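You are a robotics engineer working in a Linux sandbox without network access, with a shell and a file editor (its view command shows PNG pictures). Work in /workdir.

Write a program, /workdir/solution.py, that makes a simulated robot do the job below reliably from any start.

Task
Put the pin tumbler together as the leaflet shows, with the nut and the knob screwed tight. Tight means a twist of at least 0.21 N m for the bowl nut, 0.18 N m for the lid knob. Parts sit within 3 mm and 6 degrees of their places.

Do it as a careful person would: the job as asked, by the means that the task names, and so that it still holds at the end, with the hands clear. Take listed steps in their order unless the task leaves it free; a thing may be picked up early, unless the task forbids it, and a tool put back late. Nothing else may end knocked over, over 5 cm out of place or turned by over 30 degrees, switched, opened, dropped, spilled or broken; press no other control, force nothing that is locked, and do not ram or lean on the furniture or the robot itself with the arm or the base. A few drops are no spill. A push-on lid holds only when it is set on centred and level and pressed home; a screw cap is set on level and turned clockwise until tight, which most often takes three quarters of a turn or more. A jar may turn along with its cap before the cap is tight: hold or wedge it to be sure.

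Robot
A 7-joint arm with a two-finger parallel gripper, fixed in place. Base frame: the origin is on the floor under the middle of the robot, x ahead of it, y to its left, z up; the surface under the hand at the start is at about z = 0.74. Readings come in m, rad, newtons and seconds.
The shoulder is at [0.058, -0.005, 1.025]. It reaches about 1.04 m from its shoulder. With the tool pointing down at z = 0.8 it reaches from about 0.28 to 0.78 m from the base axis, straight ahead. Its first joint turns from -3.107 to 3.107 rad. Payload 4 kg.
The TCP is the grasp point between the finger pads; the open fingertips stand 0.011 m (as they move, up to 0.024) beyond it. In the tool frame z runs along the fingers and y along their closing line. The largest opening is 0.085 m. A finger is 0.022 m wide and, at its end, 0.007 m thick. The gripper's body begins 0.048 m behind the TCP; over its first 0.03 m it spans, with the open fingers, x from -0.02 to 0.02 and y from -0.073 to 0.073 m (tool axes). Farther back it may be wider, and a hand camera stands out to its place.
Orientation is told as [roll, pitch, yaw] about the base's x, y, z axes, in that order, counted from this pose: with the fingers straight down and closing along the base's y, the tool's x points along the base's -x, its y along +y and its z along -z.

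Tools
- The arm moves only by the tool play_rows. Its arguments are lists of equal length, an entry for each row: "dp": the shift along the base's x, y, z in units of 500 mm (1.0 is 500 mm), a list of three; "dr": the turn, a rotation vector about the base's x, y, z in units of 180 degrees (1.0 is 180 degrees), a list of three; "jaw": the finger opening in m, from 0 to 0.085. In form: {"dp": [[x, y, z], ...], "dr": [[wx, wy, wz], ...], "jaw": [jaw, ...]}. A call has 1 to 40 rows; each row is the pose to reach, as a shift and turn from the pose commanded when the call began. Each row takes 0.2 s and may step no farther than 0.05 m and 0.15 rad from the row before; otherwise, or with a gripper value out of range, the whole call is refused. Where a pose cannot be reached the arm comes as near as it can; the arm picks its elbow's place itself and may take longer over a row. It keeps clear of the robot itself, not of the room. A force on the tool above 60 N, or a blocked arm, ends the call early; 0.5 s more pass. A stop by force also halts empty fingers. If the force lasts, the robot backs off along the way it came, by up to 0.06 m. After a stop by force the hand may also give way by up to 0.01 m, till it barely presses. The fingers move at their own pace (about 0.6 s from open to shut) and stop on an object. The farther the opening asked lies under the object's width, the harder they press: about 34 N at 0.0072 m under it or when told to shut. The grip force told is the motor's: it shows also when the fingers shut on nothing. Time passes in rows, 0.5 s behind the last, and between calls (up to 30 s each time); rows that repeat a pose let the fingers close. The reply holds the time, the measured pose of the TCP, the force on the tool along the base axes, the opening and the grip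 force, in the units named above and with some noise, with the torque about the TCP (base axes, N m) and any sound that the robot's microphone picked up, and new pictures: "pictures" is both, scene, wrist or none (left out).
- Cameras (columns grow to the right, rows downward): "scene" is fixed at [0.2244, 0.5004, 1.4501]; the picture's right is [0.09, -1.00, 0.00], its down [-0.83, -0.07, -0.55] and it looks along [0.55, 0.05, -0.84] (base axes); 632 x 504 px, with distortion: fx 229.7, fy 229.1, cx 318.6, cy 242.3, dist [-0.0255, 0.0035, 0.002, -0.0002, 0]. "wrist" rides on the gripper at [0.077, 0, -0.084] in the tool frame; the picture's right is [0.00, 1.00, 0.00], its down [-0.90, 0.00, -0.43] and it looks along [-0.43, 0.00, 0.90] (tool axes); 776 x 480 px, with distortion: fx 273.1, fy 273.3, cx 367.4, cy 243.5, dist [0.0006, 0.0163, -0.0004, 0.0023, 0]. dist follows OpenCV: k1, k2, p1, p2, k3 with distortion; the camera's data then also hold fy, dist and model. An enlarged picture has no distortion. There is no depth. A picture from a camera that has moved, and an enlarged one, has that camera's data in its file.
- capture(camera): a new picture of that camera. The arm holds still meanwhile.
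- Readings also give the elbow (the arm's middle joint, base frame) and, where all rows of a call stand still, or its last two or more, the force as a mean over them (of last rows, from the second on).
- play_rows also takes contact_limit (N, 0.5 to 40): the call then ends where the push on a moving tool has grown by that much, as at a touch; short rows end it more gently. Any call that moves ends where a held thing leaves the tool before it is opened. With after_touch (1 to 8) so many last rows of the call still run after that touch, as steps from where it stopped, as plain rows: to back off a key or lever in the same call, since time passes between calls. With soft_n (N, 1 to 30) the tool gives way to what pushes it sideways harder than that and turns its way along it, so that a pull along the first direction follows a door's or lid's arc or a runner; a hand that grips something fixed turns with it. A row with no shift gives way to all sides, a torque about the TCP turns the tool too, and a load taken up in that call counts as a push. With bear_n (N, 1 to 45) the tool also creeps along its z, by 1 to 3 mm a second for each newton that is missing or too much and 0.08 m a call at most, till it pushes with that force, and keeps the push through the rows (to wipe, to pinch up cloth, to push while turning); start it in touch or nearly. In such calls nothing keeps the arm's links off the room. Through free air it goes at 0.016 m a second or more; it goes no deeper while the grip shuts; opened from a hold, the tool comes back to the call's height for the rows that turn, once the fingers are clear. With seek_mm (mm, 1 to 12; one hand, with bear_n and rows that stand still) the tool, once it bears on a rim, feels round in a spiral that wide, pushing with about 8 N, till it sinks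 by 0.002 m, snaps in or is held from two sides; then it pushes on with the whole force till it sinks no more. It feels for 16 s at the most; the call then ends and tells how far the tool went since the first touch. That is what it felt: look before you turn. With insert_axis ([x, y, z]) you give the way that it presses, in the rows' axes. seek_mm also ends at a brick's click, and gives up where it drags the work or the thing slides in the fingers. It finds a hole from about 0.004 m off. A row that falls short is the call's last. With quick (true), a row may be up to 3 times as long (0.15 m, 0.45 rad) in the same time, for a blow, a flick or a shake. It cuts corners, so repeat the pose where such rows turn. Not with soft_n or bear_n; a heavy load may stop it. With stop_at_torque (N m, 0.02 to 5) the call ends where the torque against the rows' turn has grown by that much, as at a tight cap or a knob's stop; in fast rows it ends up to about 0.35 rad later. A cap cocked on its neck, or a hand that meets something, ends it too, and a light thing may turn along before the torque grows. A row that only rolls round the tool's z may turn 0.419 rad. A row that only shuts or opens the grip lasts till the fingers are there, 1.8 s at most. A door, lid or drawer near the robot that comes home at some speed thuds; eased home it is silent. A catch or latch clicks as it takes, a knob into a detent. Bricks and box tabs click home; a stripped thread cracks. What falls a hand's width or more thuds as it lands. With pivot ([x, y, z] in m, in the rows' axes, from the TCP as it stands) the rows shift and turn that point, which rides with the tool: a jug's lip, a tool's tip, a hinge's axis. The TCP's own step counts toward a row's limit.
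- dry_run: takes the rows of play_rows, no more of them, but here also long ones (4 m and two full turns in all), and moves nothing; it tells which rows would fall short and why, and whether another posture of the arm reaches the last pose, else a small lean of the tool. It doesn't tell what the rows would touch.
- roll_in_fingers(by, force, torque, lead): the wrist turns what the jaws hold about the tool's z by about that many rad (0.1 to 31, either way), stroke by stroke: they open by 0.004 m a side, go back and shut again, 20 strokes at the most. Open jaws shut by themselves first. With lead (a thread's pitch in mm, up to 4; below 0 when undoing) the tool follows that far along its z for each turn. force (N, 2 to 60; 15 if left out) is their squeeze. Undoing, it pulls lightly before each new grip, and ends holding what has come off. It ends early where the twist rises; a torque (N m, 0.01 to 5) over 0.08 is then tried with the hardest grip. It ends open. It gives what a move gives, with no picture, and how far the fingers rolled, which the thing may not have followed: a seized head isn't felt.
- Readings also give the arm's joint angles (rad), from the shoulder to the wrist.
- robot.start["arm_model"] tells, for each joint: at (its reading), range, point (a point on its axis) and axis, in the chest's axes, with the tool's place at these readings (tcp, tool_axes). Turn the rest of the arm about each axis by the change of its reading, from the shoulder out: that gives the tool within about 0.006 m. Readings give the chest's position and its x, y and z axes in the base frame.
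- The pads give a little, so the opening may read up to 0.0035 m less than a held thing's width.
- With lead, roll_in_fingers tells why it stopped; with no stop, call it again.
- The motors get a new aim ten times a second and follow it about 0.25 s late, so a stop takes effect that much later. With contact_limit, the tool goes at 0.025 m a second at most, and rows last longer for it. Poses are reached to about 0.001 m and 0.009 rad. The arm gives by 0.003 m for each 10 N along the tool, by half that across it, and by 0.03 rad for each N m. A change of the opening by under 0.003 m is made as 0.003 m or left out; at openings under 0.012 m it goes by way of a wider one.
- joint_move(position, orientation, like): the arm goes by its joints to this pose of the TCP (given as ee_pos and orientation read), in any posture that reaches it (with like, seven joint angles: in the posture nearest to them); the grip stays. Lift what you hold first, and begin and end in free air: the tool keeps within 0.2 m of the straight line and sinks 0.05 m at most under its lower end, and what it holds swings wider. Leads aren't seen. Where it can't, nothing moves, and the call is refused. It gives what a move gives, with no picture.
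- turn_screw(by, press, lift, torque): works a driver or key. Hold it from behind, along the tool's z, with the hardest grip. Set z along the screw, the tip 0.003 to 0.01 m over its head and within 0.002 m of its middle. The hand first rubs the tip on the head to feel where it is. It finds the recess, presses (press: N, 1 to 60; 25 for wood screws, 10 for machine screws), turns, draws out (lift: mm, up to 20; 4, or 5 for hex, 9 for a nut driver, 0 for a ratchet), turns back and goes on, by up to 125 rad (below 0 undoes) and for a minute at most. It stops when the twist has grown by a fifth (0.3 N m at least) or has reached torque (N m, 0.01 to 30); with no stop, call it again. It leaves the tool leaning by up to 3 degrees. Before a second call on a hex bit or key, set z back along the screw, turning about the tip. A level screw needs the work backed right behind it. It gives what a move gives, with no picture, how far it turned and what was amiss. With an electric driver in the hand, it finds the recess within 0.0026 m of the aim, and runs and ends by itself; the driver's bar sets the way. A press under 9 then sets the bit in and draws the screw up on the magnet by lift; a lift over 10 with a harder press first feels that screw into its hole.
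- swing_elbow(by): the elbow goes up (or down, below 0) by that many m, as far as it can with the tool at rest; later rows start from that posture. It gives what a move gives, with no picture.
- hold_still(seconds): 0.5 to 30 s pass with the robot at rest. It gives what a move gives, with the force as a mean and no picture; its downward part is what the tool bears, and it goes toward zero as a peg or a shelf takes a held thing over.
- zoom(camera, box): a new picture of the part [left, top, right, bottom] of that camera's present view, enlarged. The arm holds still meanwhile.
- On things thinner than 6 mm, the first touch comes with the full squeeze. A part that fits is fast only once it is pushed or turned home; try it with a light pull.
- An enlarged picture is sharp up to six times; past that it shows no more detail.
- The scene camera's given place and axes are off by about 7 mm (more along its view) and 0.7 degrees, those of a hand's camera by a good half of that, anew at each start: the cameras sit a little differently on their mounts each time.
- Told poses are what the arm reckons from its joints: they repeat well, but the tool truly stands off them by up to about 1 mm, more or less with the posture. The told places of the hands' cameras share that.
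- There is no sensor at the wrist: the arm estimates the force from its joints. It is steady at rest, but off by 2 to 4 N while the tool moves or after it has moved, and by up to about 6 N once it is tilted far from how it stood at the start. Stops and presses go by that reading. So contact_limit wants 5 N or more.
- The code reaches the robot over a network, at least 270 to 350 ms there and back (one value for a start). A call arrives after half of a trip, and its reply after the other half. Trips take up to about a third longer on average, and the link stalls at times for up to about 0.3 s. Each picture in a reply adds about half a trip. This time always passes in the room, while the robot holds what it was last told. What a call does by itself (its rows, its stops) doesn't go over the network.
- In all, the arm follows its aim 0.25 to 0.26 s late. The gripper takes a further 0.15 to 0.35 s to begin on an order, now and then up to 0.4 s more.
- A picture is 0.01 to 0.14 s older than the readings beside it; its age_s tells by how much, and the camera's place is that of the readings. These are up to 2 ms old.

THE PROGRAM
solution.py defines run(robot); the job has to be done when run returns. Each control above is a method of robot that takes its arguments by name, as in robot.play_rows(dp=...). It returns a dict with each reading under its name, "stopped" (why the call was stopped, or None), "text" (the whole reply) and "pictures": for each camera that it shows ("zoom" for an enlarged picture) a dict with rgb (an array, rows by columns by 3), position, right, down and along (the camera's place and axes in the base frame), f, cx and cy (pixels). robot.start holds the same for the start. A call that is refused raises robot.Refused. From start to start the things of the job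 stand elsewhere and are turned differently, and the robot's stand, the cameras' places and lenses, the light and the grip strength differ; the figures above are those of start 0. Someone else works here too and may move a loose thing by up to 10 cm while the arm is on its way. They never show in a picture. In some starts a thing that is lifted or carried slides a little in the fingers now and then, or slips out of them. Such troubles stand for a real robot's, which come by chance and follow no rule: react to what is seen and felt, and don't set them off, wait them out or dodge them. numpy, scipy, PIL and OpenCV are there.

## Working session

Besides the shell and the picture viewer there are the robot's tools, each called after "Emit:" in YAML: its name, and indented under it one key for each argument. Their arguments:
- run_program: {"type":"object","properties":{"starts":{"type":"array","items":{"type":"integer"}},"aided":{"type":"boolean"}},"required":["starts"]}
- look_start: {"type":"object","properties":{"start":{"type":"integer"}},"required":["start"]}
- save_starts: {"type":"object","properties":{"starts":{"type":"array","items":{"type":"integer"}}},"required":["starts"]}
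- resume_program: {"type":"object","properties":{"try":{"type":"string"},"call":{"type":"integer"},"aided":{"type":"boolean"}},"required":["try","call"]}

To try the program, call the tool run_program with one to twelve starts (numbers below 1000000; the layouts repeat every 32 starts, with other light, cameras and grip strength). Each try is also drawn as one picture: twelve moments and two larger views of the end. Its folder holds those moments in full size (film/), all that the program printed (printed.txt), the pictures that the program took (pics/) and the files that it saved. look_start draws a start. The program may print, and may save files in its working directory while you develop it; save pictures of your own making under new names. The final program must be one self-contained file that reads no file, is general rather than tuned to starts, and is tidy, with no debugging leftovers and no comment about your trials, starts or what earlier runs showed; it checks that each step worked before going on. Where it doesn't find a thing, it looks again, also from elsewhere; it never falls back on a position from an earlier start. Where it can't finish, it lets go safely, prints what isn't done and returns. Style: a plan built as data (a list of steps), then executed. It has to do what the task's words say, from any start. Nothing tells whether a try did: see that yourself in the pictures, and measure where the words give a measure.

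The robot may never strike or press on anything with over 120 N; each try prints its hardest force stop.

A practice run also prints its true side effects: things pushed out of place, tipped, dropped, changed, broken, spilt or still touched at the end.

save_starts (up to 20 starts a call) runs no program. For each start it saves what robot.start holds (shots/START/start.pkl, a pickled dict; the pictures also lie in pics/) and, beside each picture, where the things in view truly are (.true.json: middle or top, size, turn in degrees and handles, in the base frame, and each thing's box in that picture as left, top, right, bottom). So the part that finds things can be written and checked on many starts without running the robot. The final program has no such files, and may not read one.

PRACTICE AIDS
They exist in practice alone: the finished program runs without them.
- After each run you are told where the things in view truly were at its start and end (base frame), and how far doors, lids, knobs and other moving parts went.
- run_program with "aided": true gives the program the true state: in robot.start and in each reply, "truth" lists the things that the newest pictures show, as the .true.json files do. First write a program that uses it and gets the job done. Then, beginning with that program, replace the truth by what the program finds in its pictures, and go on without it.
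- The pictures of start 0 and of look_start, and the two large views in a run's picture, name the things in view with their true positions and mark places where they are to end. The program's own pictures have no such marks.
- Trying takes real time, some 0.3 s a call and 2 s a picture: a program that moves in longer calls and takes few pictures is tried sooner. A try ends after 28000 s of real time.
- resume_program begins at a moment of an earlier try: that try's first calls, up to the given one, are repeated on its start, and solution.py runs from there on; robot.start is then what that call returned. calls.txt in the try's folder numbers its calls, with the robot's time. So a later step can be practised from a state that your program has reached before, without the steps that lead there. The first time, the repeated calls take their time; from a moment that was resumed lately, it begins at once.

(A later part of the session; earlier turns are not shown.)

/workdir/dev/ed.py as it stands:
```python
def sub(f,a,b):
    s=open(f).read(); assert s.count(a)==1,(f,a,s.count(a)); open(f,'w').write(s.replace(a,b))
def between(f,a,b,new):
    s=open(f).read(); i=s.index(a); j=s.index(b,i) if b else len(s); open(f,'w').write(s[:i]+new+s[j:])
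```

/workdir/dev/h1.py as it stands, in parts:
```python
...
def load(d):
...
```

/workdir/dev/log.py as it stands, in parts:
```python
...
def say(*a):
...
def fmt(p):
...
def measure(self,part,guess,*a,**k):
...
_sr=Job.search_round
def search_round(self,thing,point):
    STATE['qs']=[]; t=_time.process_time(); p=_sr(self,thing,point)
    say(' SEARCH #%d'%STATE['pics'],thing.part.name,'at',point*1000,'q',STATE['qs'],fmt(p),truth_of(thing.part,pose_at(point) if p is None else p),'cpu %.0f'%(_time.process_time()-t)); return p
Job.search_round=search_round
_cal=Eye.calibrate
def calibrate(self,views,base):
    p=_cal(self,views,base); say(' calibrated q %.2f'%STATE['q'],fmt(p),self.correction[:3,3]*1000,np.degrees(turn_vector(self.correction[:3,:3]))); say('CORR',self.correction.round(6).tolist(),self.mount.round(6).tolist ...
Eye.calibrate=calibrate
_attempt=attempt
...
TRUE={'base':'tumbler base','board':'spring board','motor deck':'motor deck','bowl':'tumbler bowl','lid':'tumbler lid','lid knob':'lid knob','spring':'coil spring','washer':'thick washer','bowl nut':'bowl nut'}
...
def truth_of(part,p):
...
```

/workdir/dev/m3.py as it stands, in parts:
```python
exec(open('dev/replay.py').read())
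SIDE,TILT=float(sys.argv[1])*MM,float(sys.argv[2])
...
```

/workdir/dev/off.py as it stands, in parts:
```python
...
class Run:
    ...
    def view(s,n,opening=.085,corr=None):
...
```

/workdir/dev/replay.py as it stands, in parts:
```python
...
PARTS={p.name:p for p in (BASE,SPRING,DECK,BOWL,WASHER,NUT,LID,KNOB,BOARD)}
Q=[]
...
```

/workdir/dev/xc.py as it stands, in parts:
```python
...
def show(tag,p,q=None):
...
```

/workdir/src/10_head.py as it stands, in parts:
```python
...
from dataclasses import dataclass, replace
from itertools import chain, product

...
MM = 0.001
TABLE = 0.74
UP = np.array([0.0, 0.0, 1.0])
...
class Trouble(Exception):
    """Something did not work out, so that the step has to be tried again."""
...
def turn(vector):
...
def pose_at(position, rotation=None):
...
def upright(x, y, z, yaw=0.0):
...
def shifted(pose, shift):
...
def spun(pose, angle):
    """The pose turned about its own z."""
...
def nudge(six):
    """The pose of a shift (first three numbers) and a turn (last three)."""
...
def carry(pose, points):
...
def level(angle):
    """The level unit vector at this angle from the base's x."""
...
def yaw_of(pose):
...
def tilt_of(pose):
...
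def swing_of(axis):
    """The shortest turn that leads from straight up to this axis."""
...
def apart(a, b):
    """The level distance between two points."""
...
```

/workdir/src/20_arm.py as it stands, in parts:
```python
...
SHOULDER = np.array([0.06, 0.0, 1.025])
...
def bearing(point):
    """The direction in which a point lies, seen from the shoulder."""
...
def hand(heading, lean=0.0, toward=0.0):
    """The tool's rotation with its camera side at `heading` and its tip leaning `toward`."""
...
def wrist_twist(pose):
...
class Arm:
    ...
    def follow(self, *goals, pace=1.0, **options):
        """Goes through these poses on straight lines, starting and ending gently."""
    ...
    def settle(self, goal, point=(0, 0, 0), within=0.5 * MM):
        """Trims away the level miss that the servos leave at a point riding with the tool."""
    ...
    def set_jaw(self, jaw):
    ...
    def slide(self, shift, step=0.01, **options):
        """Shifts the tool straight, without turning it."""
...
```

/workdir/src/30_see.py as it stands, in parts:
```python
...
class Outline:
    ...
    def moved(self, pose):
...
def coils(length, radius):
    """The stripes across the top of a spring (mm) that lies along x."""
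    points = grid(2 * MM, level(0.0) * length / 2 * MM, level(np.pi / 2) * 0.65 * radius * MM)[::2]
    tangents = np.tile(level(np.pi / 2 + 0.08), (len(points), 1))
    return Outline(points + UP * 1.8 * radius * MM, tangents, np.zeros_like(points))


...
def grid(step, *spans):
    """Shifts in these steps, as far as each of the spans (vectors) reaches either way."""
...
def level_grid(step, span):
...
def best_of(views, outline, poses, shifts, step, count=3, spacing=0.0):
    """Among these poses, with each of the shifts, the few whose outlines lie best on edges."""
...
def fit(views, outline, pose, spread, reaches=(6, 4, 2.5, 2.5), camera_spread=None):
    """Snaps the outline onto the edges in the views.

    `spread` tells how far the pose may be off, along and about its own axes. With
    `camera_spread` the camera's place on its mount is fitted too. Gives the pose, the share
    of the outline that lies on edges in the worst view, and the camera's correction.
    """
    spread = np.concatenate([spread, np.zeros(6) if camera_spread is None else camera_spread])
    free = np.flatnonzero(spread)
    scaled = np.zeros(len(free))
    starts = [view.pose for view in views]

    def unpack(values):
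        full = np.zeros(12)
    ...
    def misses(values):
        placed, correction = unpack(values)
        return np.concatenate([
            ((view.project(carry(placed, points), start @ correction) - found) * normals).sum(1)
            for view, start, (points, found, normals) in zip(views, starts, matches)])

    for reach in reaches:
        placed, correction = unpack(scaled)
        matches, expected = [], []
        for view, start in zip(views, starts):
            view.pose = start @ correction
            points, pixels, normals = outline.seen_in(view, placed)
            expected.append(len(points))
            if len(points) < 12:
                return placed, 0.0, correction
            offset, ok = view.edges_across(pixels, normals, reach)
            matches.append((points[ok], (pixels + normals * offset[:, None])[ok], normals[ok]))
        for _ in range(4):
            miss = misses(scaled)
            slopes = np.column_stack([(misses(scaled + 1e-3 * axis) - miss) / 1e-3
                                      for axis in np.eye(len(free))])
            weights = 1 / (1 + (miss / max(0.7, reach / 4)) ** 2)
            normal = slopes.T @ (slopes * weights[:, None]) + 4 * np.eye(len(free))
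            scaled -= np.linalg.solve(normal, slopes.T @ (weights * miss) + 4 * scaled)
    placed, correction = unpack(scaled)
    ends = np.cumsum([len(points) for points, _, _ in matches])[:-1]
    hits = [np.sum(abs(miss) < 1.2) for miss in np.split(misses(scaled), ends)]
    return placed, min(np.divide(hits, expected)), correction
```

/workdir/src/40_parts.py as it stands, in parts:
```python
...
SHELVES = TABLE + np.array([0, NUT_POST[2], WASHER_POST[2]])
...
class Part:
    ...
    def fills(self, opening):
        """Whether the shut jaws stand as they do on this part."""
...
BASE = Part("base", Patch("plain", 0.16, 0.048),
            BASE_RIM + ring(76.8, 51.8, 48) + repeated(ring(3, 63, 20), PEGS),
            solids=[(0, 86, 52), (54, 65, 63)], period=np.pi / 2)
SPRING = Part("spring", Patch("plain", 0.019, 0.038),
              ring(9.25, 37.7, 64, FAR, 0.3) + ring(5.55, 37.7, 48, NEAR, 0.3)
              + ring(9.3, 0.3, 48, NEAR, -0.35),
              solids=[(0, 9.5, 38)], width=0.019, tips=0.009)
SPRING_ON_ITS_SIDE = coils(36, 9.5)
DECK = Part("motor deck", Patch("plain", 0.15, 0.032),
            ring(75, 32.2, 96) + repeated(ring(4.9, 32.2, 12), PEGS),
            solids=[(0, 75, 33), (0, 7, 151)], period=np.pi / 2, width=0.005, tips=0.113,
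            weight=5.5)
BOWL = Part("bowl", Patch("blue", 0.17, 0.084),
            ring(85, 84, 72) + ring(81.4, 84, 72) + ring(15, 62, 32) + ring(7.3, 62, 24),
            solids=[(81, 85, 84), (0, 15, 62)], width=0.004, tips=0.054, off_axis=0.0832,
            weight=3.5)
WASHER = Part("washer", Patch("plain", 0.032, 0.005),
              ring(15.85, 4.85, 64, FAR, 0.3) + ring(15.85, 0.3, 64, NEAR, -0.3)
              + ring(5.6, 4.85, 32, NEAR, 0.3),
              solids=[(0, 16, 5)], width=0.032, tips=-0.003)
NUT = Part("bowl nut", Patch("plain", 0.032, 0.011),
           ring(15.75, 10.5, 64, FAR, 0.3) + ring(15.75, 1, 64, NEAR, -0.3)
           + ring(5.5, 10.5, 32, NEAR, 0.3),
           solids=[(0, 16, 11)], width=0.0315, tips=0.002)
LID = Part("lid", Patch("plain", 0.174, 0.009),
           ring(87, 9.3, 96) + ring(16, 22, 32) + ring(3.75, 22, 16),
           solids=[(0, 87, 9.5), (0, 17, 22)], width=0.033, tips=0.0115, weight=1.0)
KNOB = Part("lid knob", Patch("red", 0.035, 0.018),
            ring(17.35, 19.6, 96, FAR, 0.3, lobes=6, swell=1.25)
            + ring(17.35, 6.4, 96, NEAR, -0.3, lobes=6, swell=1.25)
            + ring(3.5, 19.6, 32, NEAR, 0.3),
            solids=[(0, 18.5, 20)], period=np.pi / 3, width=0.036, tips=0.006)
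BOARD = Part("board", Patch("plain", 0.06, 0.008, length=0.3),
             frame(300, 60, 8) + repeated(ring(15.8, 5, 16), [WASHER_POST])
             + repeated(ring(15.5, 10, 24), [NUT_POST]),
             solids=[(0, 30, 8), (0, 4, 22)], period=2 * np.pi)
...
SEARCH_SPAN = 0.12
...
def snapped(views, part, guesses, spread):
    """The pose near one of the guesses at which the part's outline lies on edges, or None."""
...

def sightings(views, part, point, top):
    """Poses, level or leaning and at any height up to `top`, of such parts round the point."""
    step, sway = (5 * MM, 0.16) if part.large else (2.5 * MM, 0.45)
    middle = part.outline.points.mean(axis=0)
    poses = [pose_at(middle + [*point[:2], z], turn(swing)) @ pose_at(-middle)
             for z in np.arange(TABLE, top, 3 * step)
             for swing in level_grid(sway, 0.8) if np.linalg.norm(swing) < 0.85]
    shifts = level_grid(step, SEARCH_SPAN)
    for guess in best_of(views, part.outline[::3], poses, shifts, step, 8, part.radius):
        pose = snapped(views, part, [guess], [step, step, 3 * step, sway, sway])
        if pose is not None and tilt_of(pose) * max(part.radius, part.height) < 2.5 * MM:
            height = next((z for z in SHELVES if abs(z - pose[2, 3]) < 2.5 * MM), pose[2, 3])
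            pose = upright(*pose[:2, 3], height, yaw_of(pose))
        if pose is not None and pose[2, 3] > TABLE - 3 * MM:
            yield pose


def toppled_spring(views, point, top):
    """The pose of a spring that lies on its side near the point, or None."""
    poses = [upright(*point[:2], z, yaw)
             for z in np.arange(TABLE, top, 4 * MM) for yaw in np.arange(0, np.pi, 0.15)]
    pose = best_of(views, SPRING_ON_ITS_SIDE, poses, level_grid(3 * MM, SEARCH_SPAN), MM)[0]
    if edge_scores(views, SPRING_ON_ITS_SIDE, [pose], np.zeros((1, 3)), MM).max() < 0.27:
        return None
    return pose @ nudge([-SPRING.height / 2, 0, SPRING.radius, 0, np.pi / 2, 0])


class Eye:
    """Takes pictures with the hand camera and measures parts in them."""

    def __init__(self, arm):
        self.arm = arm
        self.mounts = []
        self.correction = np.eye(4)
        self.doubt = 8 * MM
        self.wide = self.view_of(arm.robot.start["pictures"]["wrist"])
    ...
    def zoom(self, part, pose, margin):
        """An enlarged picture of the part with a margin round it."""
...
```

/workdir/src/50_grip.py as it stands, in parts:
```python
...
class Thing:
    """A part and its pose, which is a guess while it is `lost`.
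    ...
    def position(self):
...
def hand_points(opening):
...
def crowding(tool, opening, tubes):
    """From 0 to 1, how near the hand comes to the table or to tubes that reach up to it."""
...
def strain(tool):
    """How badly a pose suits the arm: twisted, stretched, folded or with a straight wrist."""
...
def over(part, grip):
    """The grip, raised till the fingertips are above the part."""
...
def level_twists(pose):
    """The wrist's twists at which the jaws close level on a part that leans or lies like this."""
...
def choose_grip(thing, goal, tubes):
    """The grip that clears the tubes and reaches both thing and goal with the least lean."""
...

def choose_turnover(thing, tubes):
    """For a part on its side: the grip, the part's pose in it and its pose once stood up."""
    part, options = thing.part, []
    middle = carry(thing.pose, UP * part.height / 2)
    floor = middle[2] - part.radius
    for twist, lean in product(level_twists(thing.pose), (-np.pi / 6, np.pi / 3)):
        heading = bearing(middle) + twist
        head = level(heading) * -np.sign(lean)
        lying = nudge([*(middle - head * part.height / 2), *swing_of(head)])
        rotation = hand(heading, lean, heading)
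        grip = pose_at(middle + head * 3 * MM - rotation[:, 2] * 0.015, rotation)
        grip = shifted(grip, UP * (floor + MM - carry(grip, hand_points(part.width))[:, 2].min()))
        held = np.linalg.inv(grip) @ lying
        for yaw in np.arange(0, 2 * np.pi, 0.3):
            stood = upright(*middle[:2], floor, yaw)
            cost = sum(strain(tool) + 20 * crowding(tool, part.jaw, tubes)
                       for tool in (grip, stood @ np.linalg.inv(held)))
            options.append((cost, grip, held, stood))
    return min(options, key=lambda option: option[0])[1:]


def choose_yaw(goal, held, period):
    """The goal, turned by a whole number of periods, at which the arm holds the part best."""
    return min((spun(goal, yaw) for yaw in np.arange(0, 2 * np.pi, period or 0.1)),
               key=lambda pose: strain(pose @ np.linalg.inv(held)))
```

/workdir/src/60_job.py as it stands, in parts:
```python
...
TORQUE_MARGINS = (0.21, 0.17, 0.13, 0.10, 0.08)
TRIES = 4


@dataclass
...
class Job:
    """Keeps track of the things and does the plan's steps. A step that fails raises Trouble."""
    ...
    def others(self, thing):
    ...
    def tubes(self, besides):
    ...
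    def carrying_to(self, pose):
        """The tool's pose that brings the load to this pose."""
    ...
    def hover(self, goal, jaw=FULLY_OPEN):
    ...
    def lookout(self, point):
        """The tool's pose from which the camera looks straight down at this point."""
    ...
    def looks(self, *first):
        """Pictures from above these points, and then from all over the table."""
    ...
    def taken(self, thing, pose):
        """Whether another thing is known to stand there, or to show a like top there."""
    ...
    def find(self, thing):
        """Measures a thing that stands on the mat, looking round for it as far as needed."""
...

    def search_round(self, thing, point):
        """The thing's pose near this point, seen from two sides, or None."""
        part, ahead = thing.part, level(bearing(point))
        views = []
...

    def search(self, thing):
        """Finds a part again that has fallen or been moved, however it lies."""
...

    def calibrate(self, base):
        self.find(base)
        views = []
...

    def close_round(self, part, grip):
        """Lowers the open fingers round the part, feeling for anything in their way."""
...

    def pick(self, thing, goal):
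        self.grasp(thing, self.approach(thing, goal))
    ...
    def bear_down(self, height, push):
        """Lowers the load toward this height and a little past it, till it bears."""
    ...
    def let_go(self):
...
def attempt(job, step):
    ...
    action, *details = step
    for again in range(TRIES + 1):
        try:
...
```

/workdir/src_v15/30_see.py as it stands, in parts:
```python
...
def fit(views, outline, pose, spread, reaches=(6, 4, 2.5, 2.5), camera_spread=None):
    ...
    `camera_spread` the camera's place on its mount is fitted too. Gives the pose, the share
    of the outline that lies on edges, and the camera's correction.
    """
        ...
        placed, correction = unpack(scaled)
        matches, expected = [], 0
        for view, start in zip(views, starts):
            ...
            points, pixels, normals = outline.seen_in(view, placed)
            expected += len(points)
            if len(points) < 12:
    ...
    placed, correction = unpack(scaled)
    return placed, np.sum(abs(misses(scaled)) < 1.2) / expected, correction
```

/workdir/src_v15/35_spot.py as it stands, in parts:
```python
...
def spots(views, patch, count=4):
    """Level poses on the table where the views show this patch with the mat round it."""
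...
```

```bash
cd /workdir; python - <<'E'
exec(open('dev/ed.py').read())
f='src/30_see.py'
sub(f,''' lies on edges in the worst view, and''',''' lies on edges, and''')
sub(f,'matches, expected = [], []','matches, expected = [], 0')
sub(f,'expected.append(len(points))','expected += len(points)')
between(f,'    ends = np.cumsum(',None,'''    return placed, np.sum(abs(misses(scaled)) < 1.2) / expected, correction


''')
f='src/40_parts.py'
between(f,'def sightings(','class Eye:','''def sightings(views, part, point, top):
    """Poses, level or leaning and at any height up to `top`, of such parts round the point."""
    step, sway = (5 * MM, 0.18) if part.large else (2.5 * MM, 0.45)
    lean = 0.0 if part is SPRING else 1.0
    middle = part.outline.points.mean(axis=0)
    poses = [pose_at(middle + [*point[:2], z], turn(swing)) @ pose_at(-middle)
             for z in np.arange(TABLE, top, 3 * step)
             for swing in level_grid(sway, lean) if np.linalg.norm(swing) <= lean]
    shifts = level_grid(step, SEARCH_SPAN)
    for guess in best_of(views, part.outline[::3], poses, shifts, step, 8, part.radius):
        pose = snapped(views, part, [guess], [step, step, 3 * step, sway * lean, sway * lean])
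        if pose is not None and tilt_of(pose) * max(part.radius, part.height) < 2.5 * MM:
            height = next((z for z in SHELVES if abs(z - pose[2, 3]) < 2.5 * MM), pose[2, 3])
            pose = snapped(views, part, [upright(*pose[:2, 3], height, yaw_of(pose))],
                           [MM, MM, 0, 0, 0])
        if pose is not None and pose[2, 3] > TABLE - 3 * MM:
            yield pose


def toppled_springs(views, point, top):
    """The pose of a spring that lies on its side round the point, if there is one."""
    poses = [upright(*point[:2], z, yaw)
             for z in np.arange(TABLE, top, 8 * MM) for yaw in np.arange(0, np.pi, 0.25)]
    pose = best_of(views, COILS[::2], poses, level_grid(4 * MM, SEARCH_SPAN), MM)[0]
    poses = [spun(pose, yaw) for yaw in np.linspace(-0.3, 0.3, 11)]
    shifts = grid(MM, pose[:3, 0] * 0.012, pose[:3, 1] * 0.005, UP * 0.005)
    pose = best_of(views, COILS, poses, shifts, MM)[0]
    if edge_scores(views, COILS, [pose], np.zeros((1, 3)), MM).max() > TH:
        yield pose @ nudge([-SPRING.height / 2, 0, SPRING.radius, 0, np.pi / 2, 0])


''')
sub(f,'SPRING_ON_ITS_SIDE = coils(36, 9.5)','COILS = coils(36, 9.5)')
sub('src/30_see.py','0.65 * radius * MM)[::2]','0.65 * radius * MM)')
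E
cat > dev/s3.py <<'E'
exec(open('dev/replay.py').read())
import sys
TH=0
_es=edge_scores
def edge_scores(*a):
    global LAST
    s=_es(*a); LAST=s.max(); return s
for d in sys.argv[1:]:
    r=Run(d)
    for l in r.log:
        m=re.search(r'SEARCH #(\d+) (.*?) at \[([^\]]*)\].*(TRUE.*) cpu',l)
        if not m or m.group(2)!='spring': continue
        n=int(m.group(1)); part=PARTS[m.group(2)]; pt=np.array([float(x) for x in m.group(3).split()])/1000
        views=[r.view(n-1),r.view(n)]; print(d,n,part.name,m.group(4)); t=time.time()
        for p in sightings(views,part,pt,.82): print('     ',fmt(p),'q %.2f'%Q[-1])
        for p in toppled_springs(views,pt,.81): print('      lying',carry(p,UP*.019)*1000,'dir %.0f'%np.degrees(np.arctan2(p[1,2],p[0,2])),'score %.2f'%LAST,'%.0f s'%(time.time()-t))
E
(python dev/s3.py runs/017_start1 runs/017_start6 > /tmp/a.txt &  python dev/s3.py runs/017_start7 runs/017_start13 > /tmp/b.txt; wait); cat /tmp/a.txt /tmp/b.txt | sed -e 's/yaw 0.0 tilt 0.0//'
```

```text
runs/017_start1 18 spring TRUE [475 275] foot 740 yaw -36 tilt 0
      [510.73 157.78 748.  ]  q 0.96
      [484.51 188.   748.  ]  q 1.00
      [474.84 274.74 740.  ]  q 1.00
      lying [432.06 373.24 753.5 ] dir 61 score 0.24 9 s
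runs/017_start1 30 spring TRUE [533 446] foot 790 yaw -24 tilt 0
      [533.27 446.47 789.68]  q 0.96
      lying [546.16 301.44 744.5 ] dir 125 score 0.38 9 s
runs/017_start1 34 spring TRUE [533 446] foot 790 yaw -24 tilt 0
      [532.86 446.01 789.93]  q 0.90
      lying [552.48 436.98 756.5 ] dir 158 score 0.22 9 s
runs/017_start1 38 spring TRUE [533 446] foot 790 yaw -24 tilt 0
      [532.95 446.14 789.53]  q 1.00
      lying [465.84 528.51 745.5 ] dir 93 score 0.23 9 s
runs/017_start1 40 spring TRUE [533 446] foot 790 yaw -24 tilt 0
      [533.03 445.86 789.74]  q 0.95
      [525.39 459.55 763.43]  q 0.63
      lying [547.41 300.38 752.5 ] dir 125 score 0.43 9 s
runs/017_start1 60 spring TRUE [466 498] foot 788 yaw -50 tilt 53
      lying [460.58 490.74 801.5 ] dir 50 score 0.32 10 s
runs/017_start1 62 spring TRUE [545 302] foot 739 yaw 37 tilt 90
      [474.08 385.94 742.61]  q 0.63
      lying [469.51 489.34 785.5 ] dir 129 score 0.49 9 s
runs/017_start6 19 spring TRUE [549 340] foot 740 yaw 10 tilt 0
      [554.83 174.41 748.  ]  q 0.71
      [548.87 340.49 740.  ]  q 0.72
      lying [551.34 367.15 754.5 ] dir 86 score 0.24 9 s
runs/017_start6 31 spring TRUE [516 437] foot 790 yaw 34 tilt 0
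      [603.65 445.53 789.64]  q 0.65
      [515.43 436.85 789.41]  q 0.70
      lying [411.56 544.9  762.5 ] dir 104 score 0.24 9 s
runs/017_start6 43 spring TRUE [584 146] foot 748 yaw -44 tilt 0
      [583.71 146.31 748.  ]  q 0.84
      [611.08 116.98 748.  ]  q 0.75
      lying [701.97  54.29 746.5 ] dir 43 score 0.28 9 s
runs/017_start6 55 spring TRUE [600 168] foot 748 yaw -29 tilt 0
      [599.59 168.17 748.  ]  q 0.77
      lying [703.68  53.89 744.5 ] dir 43 score 0.28 9 s
runs/017_start7 18 spring TRUE [570 100] foot 748 yaw -51 tilt 0
      lying [613.4 237.2 744.5] dir 7 score 0.35 9 s
runs/017_start7 31 spring TRUE [684 359] foot 736 yaw 94 tilt 90
      lying [689.5 359.  746.5] dir 3 score 0.40 9 s
runs/017_start7 34 spring TRUE [684 359] foot 736 yaw 94 tilt 90
      lying [687.5 360.  745.5] dir 3 score 0.38 9 s
runs/017_start7 37 spring TRUE [684 359] foot 736 yaw 94 tilt 90
      lying [679.5 358.  745.5] dir 7 score 0.39 9 s
runs/017_start13 19 spring TRUE [592 149] foot 748 yaw -44 tilt 0
      [563.61 176.4  748.  ]  q 1.00
      [621.56 121.18 748.  ]  q 0.98
      [592.59 148.78 748.  ]  q 0.99
      lying [549.05 236.95 744.5 ] dir 78 score 0.35 9 s
runs/017_start13 23 spring TRUE [550 242] foot 739 yaw -17 tilt 108
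      [563.64 176.21 748.  ]  q 0.99
      [621.67 120.95 748.  ]  q 0.99
      [592.65 148.58 748.  ]  q 0.99
      lying [551.49 245.42 754.5 ] dir 72 score 0.31 10 s
runs/017_start13 26 spring TRUE [550 242] foot 739 yaw -17 tilt 108
      [563.55 176.37 748.  ]  q 0.98
      [592.52 148.77 748.  ]  q 0.97
      [621.52 121.14 748.  ]  q 0.94
      lying [550.75 245.78 750.5 ] dir 75 score 0.39 9 s
runs/017_start13 30 spring TRUE [550 242] foot 739 yaw -17 tilt 108
      [563.63 176.25 748.  ]  q 1.00
      [592.64 148.65 748.  ]  q 0.96
      [621.59 121.04 748.  ]  q 0.97
      lying [548.88 239.61 750.5 ] dir 75 score 0.37 9 s
```

```bash
cd /workdir; python - <<'E'
exec(open('dev/ed.py').read())
f='src/40_parts.py'
sub(f,'.max() > TH:','.max() > 0.3:')
sub(f,'''    """The pose of a spring that lies on its side round the point, if there is one."""''',
'''    """The pose of a spring that lies on its side near the point, if its stripes show."""''')

f='src/50_grip.py'
between(f,'def choose_turnover(','def choose_yaw(','''def choose_turnover(thing, spot, tubes):
    """For a part on its side: the grip, the part's pose in it, and its new pose at the spot.

    A steep grip lets the part be stood up. Where there is no room for one, it is only moved.
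    """
    def cost(tool):
        return strain(tool) + 20 * crowding(tool, part.jaw, tubes)

    part, grips = thing.part, []
    middle = carry(thing.pose, UP * part.height / 2)
    floor = middle[2] - part.radius
    for twist, lean, along in product(level_twists(thing.pose), np.radians(range(-30, 61, 15)),
                                      (3 * MM, -6 * MM, 9 * MM)):
        heading = bearing(middle) + twist
        head, rotation = level(heading) * (1 if lean < 0 else -1), hand(heading, lean, heading)
        grip = pose_at(middle + head * along - rotation[:, 2] * 0.015, rotation)
        grip = shifted(grip, UP * (floor + MM - carry(grip, hand_points(part.width))[:, 2].min()))
        steep = along > 0 and not -0.5 < lean < 1.0
        grips.append((cost(grip) + 5 * (not steep), grip, head, steep))
    _, grip, head, steep = min(grips, key=lambda option: option[0])
    rest = nudge([*(UP * part.radius - head * part.height / 2), *swing_of(head)])
    held = np.linalg.inv(grip) @ shifted(rest, [*middle[:2], floor])
    goals = [upright(*spot, yaw) @ (np.eye(4) if steep else rest) for yaw in np.arange(0, 6.2, 0.2)]
    return grip, held, min(goals, key=lambda goal: cost(goal @ np.linalg.inv(held)))


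''')

f='src/60_job.py'
between(f,'    def search_round(self, thing, point):','    def calibrate(self, base):','''    def floor_under(self, thing, point):
        """The height of the table, or of the broad thing that stands at this point."""
        x, y, inner, outer, top = self.tubes(thing).T
        under = (inner == 0) & (outer > 0.02) & (np.hypot(x - point[0], y - point[1]) < outer)
        return top[under].max(initial=TABLE)

    def search_round(self, thing, point):
        """Looks at a point from two sides, and gives the poses near it that the thing may have."""
        part, ahead = thing.part, level(bearing(point))
        views = []
        for side in (-0.1, 0.1):
            self.hover(self.lookout(point - 0.05 * ahead + side * np.cross(UP, ahead)))
            views.append(self.eye.zoom(part, upright(*point[:2], TABLE), SEARCH_SPAN))
        x, y, _, outer, top = self.tubes(thing).T
        near = np.hypot(x - point[0], y - point[1]) < SEARCH_SPAN + outer
        top = max(top[near].max(initial=TABLE) + 0.01, TABLE + part.radius)
        for pose in sightings(views, part, point, top):
            gap = abs(pose[2, 3] - self.floor_under(thing, pose[:3, 3]))
            if not self.taken(thing, pose) and (part is not SPRING or gap < 0.01):
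                yield pose
        for pose in toppled_springs(views, point, top) if part is SPRING else ():
            middle = carry(pose, UP * part.height / 2)
            yield shifted(pose, UP * (self.floor_under(thing, middle) + part.radius - middle[2]))

    def whereabouts(self, thing):
        """Poses that a part may have: the known one, then what a widening search turns up."""
        if not thing.lost:
            yield thing.pose
        if thing.post is not None:
            before = thing.position
            self.find(self.things["board"])
            if apart(before, thing.position) > 2 * MM:
                yield thing.pose
        thing.post, thing.lost, last = None, True, thing.position
        around = last + 0.11 * level(bearing(last) + np.array([-0.5, 0.5, 1, 0]) * np.pi)
        spotted = (spot[:3, 3] for views in self.looks(last)
                   for spot in spots(views, thing.part.patch, 2) if not self.taken(thing, spot))
        for point in chain([last], around, spotted):
            yield from self.search_round(thing, point)

''')
between(f,'    def close_round(self, part, grip):','    def pick(self, thing, goal):','''    def close_round(self, part, grip, leeway=4 * MM):
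        """Lowers the open fingers round the part; they may meet a floor `leeway` too early."""
        above = shifted(grip, UP * (self.arm.position[2] - grip[2, 3]))
        if self.arm.follow(above, grip, pace=0.25, contact_limit=12)["stopped"]:
            if self.arm.position[2] > grip[2, 3] + leeway:
                raise Trouble(f"the fingers do not get round the {part.name}")
            self.arm.slide(UP * 2 * MM)
        self.arm.settle(grip, within=MM)

    def grasp(self, thing, grip, **options):
        thing.lost = True
        self.close_round(thing.part, grip, **options)
        self.arm.set_jaw(0.0)
        if not thing.part.fills(self.arm.opening):
            self.arm.set_jaw(thing.part.jaw)
            raise Trouble(f"the fingers have missed the {thing.part.name}")
        self.load, thing.post = thing, None
        thing.home = thing.pose if thing.home is None else thing.home

    def free_spot(self, thing):
        """The roomiest place on the mat among the other things, within easy reach."""
        x, y, _, outer, _ = self.tubes(thing).T
        places = [np.mean([other.position for other in three], axis=0)
                  for three in combinations(self.others(thing), 3)]
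        best = max(places, key=lambda place: (np.hypot(x - place[0], y - place[1]) - outer).min()
                   - 0.3 * abs(apart(place, SHOULDER) - 0.6))
        return [*best[:2], TABLE]

    def stand_up(self, thing):
        """Takes a part that lies on its side and sets it down where there is room."""
        grip, held, goal = choose_turnover(thing, self.free_spot(thing), self.tubes(thing))
        self.hover(over(thing.part, grip), thing.part.jaw)
        self.grasp(thing, grip, leeway=9 * MM)
        self.held = held
        self.hover(self.carrying_to(shifted(goal, UP * 0.015)))
        self.bear_down(goal[2, 3] - 5 * MM, push=6)
        self.let_go()

    def approach(self, thing, goal):
        """Brings the open hand over the thing and gives the grip, as seen from there."""
        for thing.pose in self.whereabouts(thing):
            if tilt_of(thing.pose) > 1.4:
                self.stand_up(thing)
                raise Trouble(f"the {thing.part.name} lay on its side and has been set down anew")
            grip = choose_grip(thing, goal, self.tubes(thing))
            self.hover(over(thing.part, grip), thing.part.jaw)
            pose = self.eye.measure(thing.part, thing.pose, 6 * MM)
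            if pose is not None:
                grip, thing.pose = shifted(grip, pose[:3, 3] - thing.position), pose
                return grip
        raise Trouble(f"the {thing.part.name} is nowhere to be seen")

''')
sub(f,'    for again in range(TRIES + 1):','    for again in range(STEP_TRIES):')
sub(f,'TRIES = 4\n','TRIES = 4\nSTEP_TRIES = 7\n')
sub('src/10_head.py','import chain, product','import chain, combinations, product')
between('dev/log.py','def search_round(','Job.search_round=','''def search_round(self,thing,point):
    STATE['qs']=[]; say(' SEARCH #%d'%(STATE['pics']+2),thing.part.name,'at',point*1000)
    for p in _sr(self,thing,point):
        say(' SIGHT',thing.part.name,'q %.2f'%STATE['q'],fmt(p),'mid',carry(p,UP*thing.part.height/2)*1000,truth_of(thing.part,p)); yield p
_ct=choose_turnover
def choose_turnover(thing,spot,tubes):
    g,h,goal=_ct(thing,spot,tubes); say(' TURNOVER grip',fmt(g),'crowd %.2f strain %.1f'%(crowding(g,thing.part.jaw,tubes),strain(g)),'goal',fmt(goal),'crowd %.2f strain %.1f'%(crowding(goal@np.linalg.inv(h),thing.part.jaw,tubes),strain(goal@np.linalg.inv(h)))); return g,h,goal
''')
E
sed -n '/^    def approach/,/^    def pick/p' src/60_job.py >/dev/null
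cat > dev/s4.py <<'E'
exec(open('dev/off.py').read())
def job_for(s):
    T=json.load(open(glob.glob(f'shots/{s}/**/*scene*.true.json',recursive=True)[0])); T=T if isinstance(T,list) else T['things']
    P={'tumbler base':BASE,'spring board':BOARD,'motor deck':DECK,'tumbler bowl':BOWL,'tumbler lid':LID,'lid knob':KNOB,'coil spring':SPRING,'thick washer':WASHER,'bowl nut':NUT}
    j=Job.__new__(Job); j.things={i:Thing(P[t['name']],pose=upright(*t['centre'][:2],t['foot_top_z'][0],np.radians(t['yaw']))) for i,t in enumerate(T) if t['name'] in P}
    return j
for s,c,dr in ((7,[.684,.359],4),(7,[.611,.237],4),(1,[.545,.302],125),(13,[.55,.242],75),(2,[.469,.243],69),(4,[.6,.084],112)):
    j=job_for(s); th=Thing(SPRING); z=j.floor_under(th,c)
    th.pose=upright(*c,z,np.radians(dr))@nudge([-.019,0,.0095,0,np.pi/2,0]); t=time.time()
    spot=j.free_spot(th); tubes=j.tubes(th); g,h,goal=choose_turnover(th,spot,tubes); r=goal@np.linalg.inv(h)
    print(s,'grip',fmt(g),'tw %.1f crowd %.2f strain %.1f'%(wrist_twist(g),crowding(g,.035,tubes),strain(g)),'| goal',fmt(goal),'tool',fmt(r),'tw %.1f crowd %.2f strain %.1f'%(wrist_twist(r),crowding(r,.035,tubes),strain(r)),'gap %.0f'%((np.hypot(tubes[:,0]-spot[0],tubes[:,1]-spot[1])-tubes[:,3]).min()*1000),'%.1f s'%(time.time()-t))
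E
python dev/s4.py
```

```text
7 grip [692.98 359.52 765.82] yaw 0.0 tilt 180.0 tw 2.7 crowd 0.27 strain 5.5 | goal [658.72 142.58 749.5 ] yaw -165.2 tilt 90.0 tool [632.11 133.87 765.82] yaw 0.0 tilt 180.0 tw 0.1 crowd 0.00 strain 0.1 gap 70 0.0 s
7 grip [595.04 236.06 763.8 ] yaw -176.6 tilt 120.0 tw -0.4 crowd 1.00 strain 0.4 | goal [640.67 136.67 740.  ] yaw 57.3 tilt 0.0 tool [647.67 149.14 774.99] yaw -119.3 tilt 150.0 tw 0.8 crowd 0.00 strain 0.8 gap 70 0.0 s
1 grip [554.91 288.8  768.49] yaw 126.9 tilt 150.0 tw -1.5 crowd 0.00 strain 1.5 | goal [487.67 440.33 740.  ] yaw 103.1 tilt 0.0 tool [475.46 425.78 775.5 ] yaw -130.0 tilt 120.0 tw 0.1 crowd 0.00 strain 0.1 gap 130 0.1 s
13 grip [550.49 244.06 768.08] yaw -103.5 tilt 165.0 tw 0.9 crowd 0.05 strain 0.9 | goal [489.5  581.64 749.5 ] yaw -27.7 tilt 90.0 tool [478.39 568.93 768.08] yaw -131.2 tilt 165.0 tw -0.1 crowd 0.00 strain 0.1 gap 91 0.1 s
2 grip [474.52 258.55 768.49] yaw -109.5 tilt 150.0 tw 0.7 crowd 0.00 strain 0.7 | goal [444.33 417.   740.  ] yaw 0.0 tilt 0.0 tool [437.98 399.1  775.5 ] yaw -109.5 tilt 120.0 tw 0.4 crowd 0.00 strain 0.4 gap 175 0.1 s
4 grip [606.69  68.92 776.49] yaw 113.9 tilt 150.0 tw -1.3 crowd 1.00 strain 1.3 | goal [535.67 326.   740.  ] yaw 80.2 tilt 0.0 tool [517.25 321.36 775.5 ] yaw -165.9 tilt 120.0 tw -0.4 crowd 0.00 strain 0.4 gap 146 0.1 s
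```

```bash
cd /workdir; ls; wc -l src/*.py dev/*.py; ls runs | tail -20
```

```text
dev
pics
runs
shots
solution.py
src
src_v15
start0
   110 src/10_head.py
   163 src/20_arm.py
   248 src/30_see.py
    70 src/35_spot.py
   218 src/40_parts.py
   138 src/50_grip.py
   515 src/60_job.py
    23 dev/e1.py
    30 dev/e2.py
     4 dev/ed.py
     9 dev/extra_drop.py
    12 dev/extra_knob.py
    60 dev/fit0.py
    14 dev/g1.py
    31 dev/g2.py
    37 dev/g3.py
    33 dev/g4.py
    19 dev/h1.py
    21 dev/h2.py
    23 dev/h3.py
    36 dev/h4.py
    19 dev/h5.py
    18 dev/k1.py
    21 dev/k2.py
    52 dev/lib0.py
    97 dev/log.py
    14 dev/m1.py
    15 dev/m2.py
    17 dev/m3.py
    11 dev/meas.py
    12 dev/mont.py
    13 dev/mv.py
    27 dev/off.py
     4 dev/pic.py
    23 dev/replay.py
    13 dev/s1.py
    16 dev/s2.py
    16 dev/s3.py
    11 dev/s4.py
    21 dev/sim.py
    78 dev/x1.py
    40 dev/x2.py
    29 dev/x3.py
    50 dev/x4.py
    19 dev/x5.py
    22 dev/x6.py
    15 dev/x7.py
    52 dev/xc.py
  2539 total
014_start1
014_start12
014_start13
014_start2
014_start3
014_start5
014_start6
014_start7
015_start1
015_start12
015_start14
015_start2
016_start1
016_start11
016_start2
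016_start4
017_start1
017_start13
017_start6
017_start7
```

```bash
cd /workdir; cat src/10_head.py src/20_arm.py
```

```text
"""Puts the pin tumbler together: springs, deck, bowl, washer, nut, lid and knob.

The hand camera is calibrated on the tumbler's base. Every part is then located by fitting
its outline to pictures: where it stands, how it sits in the fingers and how it came to rest.
Poses are 4 x 4 matrices; a part's origin is the middle of its underside, with z up.
"""
from contextlib import suppress
from dataclasses import dataclass, replace
from itertools import chain, combinations, product

import cv2
import numpy as np
from scipy.ndimage import map_coordinates
from scipy.spatial.transform import Rotation

MM = 0.001
TABLE = 0.74
UP = np.array([0.0, 0.0, 1.0])
FINGERS_DOWN = np.diag([-1.0, 1.0, -1.0])
FULLY_OPEN = 0.085


class Trouble(Exception):
    """Something did not work out, so that the step has to be tried again."""


class Slipped(Trouble):
    """What the fingers held is gone."""


# ---------------------------------------------------------------- poses

def turn(vector):
    return Rotation.from_rotvec(vector).as_matrix()


def turn_vector(matrix):
    return Rotation.from_matrix(matrix).as_rotvec()


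def pose_at(position, rotation=None):
    pose = np.eye(4)
    pose[:3, 3] = position
    if rotation is not None:
        pose[:3, :3] = rotation
    return pose


def upright(x, y, z, yaw=0.0):
    return pose_at([x, y, z], turn(UP * yaw))


def shifted(pose, shift):
    return pose_at(pose[:3, 3] + shift, pose[:3, :3])


def spun(pose, angle):
    """The pose turned about its own z."""
    return pose @ upright(0, 0, 0, angle)


def nudge(six):
    """The pose of a shift (first three numbers) and a turn (last three)."""
    return pose_at(six[:3], turn(six[3:]))


def step_between(start, goal):
    """The shift and the turn, along the base's axes, that lead from one pose to the other."""
    return goal[:3, 3] - start[:3, 3], turn_vector(goal[:3, :3] @ start[:3, :3].T)


def stepped(pose, shift, twist):
    return pose_at(pose[:3, 3] + shift, turn(twist) @ pose[:3, :3])


def carry(pose, points):
    return np.asarray(points) @ pose[:3, :3].T + pose[:3, 3]


def level(angle):
    """The level unit vector at this angle from the base's x."""
    return np.stack([np.cos(angle), np.sin(angle), np.zeros_like(angle)], axis=-1)


def wrap(angle, period=2 * np.pi):
    return (angle + period / 2) % period - period / 2


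def yaw_of(pose):
    return np.arctan2(pose[1, 0] - pose[0, 1], pose[0, 0] + pose[1, 1])


def tilt_of(pose):
    return np.arccos(np.clip(pose[2, 2], -1, 1))


def swing_of(axis):
    """The shortest turn that leads from straight up to this axis."""
    return unit(np.cross(UP, axis)) * np.arccos(np.clip(axis[2], -1, 1))


def apart(a, b):
    """The level distance between two points."""
    return np.hypot(a[0] - b[0], a[1] - b[1])


def unit(vectors):
    return vectors / np.maximum(np.linalg.norm(vectors, axis=-1, keepdims=True), 1e-12)


# ---------------------------------------------------------------- the arm

SHOULDER = np.array([0.06, 0.0, 1.025])
UPPER_ARM, FOREARM, WRIST_TO_TCP = 0.4208, 0.3143, 0.3095
FOLD, STRETCH = 0.33, 0.728
PALM = -0.048


def fingertip(opening):
    """How far the fingertips stand beyond the TCP at this opening."""
    return np.interp(opening, [0, 0.02, 0.035, 0.05, 0.065, 0.085],
                     np.array([24.2, 23.8, 22.6, 20.5, 17.3, 11.0]) * MM)


def bearing(point):
    """The direction in which a point lies, seen from the shoulder."""
    return np.arctan2(point[1] - SHOULDER[1], point[0] - SHOULDER[0])


def hand(heading, lean=0.0, toward=0.0):
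    """The tool's rotation with its camera side at `heading` and its tip leaning `toward`."""
    return turn(level(toward - np.pi / 2) * lean) @ turn(UP * (heading + np.pi)) @ FINGERS_DOWN


def swing_and_heading(pose):
    """Splits the tool's rotation into a lean and a heading within the wrist's one turn."""
    swing = swing_of(-pose[:3, 2])
    side = turn(-swing) @ pose[:3, 0]
    outward = bearing(pose[:3, 3])
    return swing, outward + wrap(np.arctan2(side[1], side[0]) - outward)


def wrist_twist(pose):
    return swing_and_heading(pose)[1] - bearing(pose[:3, 3])


def to_wrist(pose):
    """The vector from the shoulder to the wrist."""
    return pose[:3, 3] - WRIST_TO_TCP * pose[:3, 2] - SHOULDER


def in_reach(pose):
    return np.linalg.norm(to_wrist(pose)) <= STRETCH


def wrist_bend(pose):
    """The angle between forearm and tool with the elbow up. A straight wrist moves badly."""
    span = min(np.linalg.norm(to_wrist(pose)), STRETCH)
    droop = np.arccos((span ** 2 + FOREARM ** 2 - UPPER_ARM ** 2) / (2 * span * FOREARM))
    forearm = turn(unit(np.cross(UP, to_wrist(pose))) * droop) @ unit(to_wrist(pose))
    return np.arccos(np.clip(forearm @ pose[:3, 2], -1, 1))


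def drawn_in(pose, radius):
    """The pose, shifted toward the robot till it is within this distance of the shoulder."""
    beyond = max(apart(pose[:3, 3], SHOULDER) - radius, 0)
    return shifted(pose, -level(bearing(pose[:3, 3])) * beyond)


def reaching(pose):
    """The pose, leaning outward about the TCP as far as it takes to reach it."""
    for lean in np.arange(0, 0.6, 0.02):
        leaning = stepped(pose, 0, level(bearing(pose[:3, 3]) - np.pi / 2) * lean)
        if in_reach(leaning):
            break
    return leaning


class Arm:
    """Moves the tool. `pose` is what the readings tell, `aim` what the rows have asked for."""

    def __init__(self, robot):
        self.robot = robot
        self.jaw = FULLY_OPEN
        self.note(robot.start)

    def note(self, reply, aim=None):
        self.reply = reply
        rotation = Rotation.from_euler("xyz", reply["orientation"]).as_matrix() @ FINGERS_DOWN
        self.pose = pose_at(reply["ee_pos"], rotation)
        self.opening = reply["opening"]
        self.aim = self.pose
        if aim is not None and not reply["stopped"]:
            shift, twist = step_between(aim, self.pose)
            if np.linalg.norm(shift) < 2 * MM and np.linalg.norm(twist) < 0.02:
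                self.aim = stepped(aim, 0.3 * shift, 0.3 * twist)
        return reply

    @property
    def position(self):
        return self.pose[:3, 3].copy()

    def play(self, shifts, turns=None, **options):
        """Plays rows given in metres and radians."""
        shifts = np.array(shifts, float)
        turns = np.zeros_like(shifts) if turns is None else np.array(turns, float)
        reply = self.robot.play_rows(dp=(shifts / 0.5).tolist(), dr=(turns / np.pi).tolist(),
                                     jaw=[float(self.jaw)] * len(shifts), **options)
        return self.note(reply, stepped(self.aim, shifts[-1], turns[-1]))

    def follow(self, *goals, pace=1.0, **options):
        """Goes through these poses on straight lines, starting and ending gently."""
        keys = np.array([[*pose[:3, 3], *swing, heading] for pose in (self.aim, *goals)
                         for swing, heading in [swing_and_heading(pose)]])
        legs = np.diff(keys, axis=0)
        turning = np.linalg.norm(legs[:, 3:6], axis=1) + abs(legs[:, 6])
        effort = np.maximum(np.linalg.norm(legs[:, :3], axis=1) / 0.042, turning / 0.135) / pace
        marks = np.concatenate([[0], np.cumsum(effort + 1e-6)])
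        count = int(np.ceil(marks[-1])) + (2 if marks[-1] > 0.3 else 0)
        speed = np.minimum(1, np.minimum(np.arange(count, 0, -1), np.arange(1, count + 1)) / 3)
        along = np.cumsum(speed) / speed.sum() * marks[-1]
        rows = np.array([np.interp(along, marks, column) for column in keys.T]).T
        poses = [pose_at(row[:3], turn(row[3:6]) @ hand(row[6])) for row in rows]
        while poses:
            steps = [step_between(self.aim, pose) for pose in poses[:40]]
            wide = [i for i, (_, twist) in enumerate(steps) if np.linalg.norm(twist) > 2.9]
            steps = steps[:wide[0]] if wide else steps
            if self.play(*zip(*steps), **options)["stopped"]:
                break
            poses = poses[len(steps):]
        return self.reply

    def settle(self, goal, point=(0, 0, 0), within=0.5 * MM):
        """Trims away the level miss that the servos leave at a point riding with the tool."""
        for _ in range(3):
            miss = (carry(goal, point) - carry(self.pose, point)) * [1, 1, 0]
            if np.linalg.norm(miss) < within:
                return
            self.slide(0.7 * miss)

    def set_jaw(self, jaw):
        self.jaw = jaw
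        return self.play([[0, 0, 0]] * 2)

    def slide(self, shift, step=0.01, **options):
        """Shifts the tool straight, without turning it."""
        shift = np.asarray(shift, float)
        count = int(np.clip(np.ceil(np.linalg.norm(shift) / step), 1, 40))
        return self.play(np.outer(np.arange(1, count + 1) / count, shift), **options)

    def roll(self, by, torque, lead):
        """Turns what stands between the jaws; tells whether the twist has stopped that."""
        reply = self.note(self.robot.roll_in_fingers(by=float(by), force=20, torque=torque,
                                                     lead=float(np.copysign(lead, by))))
        return "rose to the torque" in reply["text"] or "turns too hard" in reply["text"]

    def unwind(self):
        """Rolls the tool till the last joint is in mid-range, and brings the elbow up."""
        angle = self.reply["joint angles"][6]
        shares = np.linspace(0, 1, int(abs(angle) / 0.25) + 2)[1:]
        self.play(np.zeros((len(shares), 3)), np.outer(shares * angle, self.aim[:3, 2]))
        if abs(self.reply["joint angles"][2]) > 0.7:
            self.note(self.robot.swing_elbow(by=0.2))

    def unfold(self, goal):
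        """Goes by the joints into the elbow-up posture with the wrist in mid-range."""
        like = [bearing(goal[:3, 3]), 0.5, 0.0, 1.2, 0.0, 1.4, wrist_twist(goal)]
        angles = Rotation.from_matrix(goal[:3, :3] @ FINGERS_DOWN).as_euler("xyz")
        self.note(self.robot.joint_move(position=goal[:3, 3].tolist(),
                                        orientation=angles.tolist(),
                                        like=[float(angle) for angle in like]))
```

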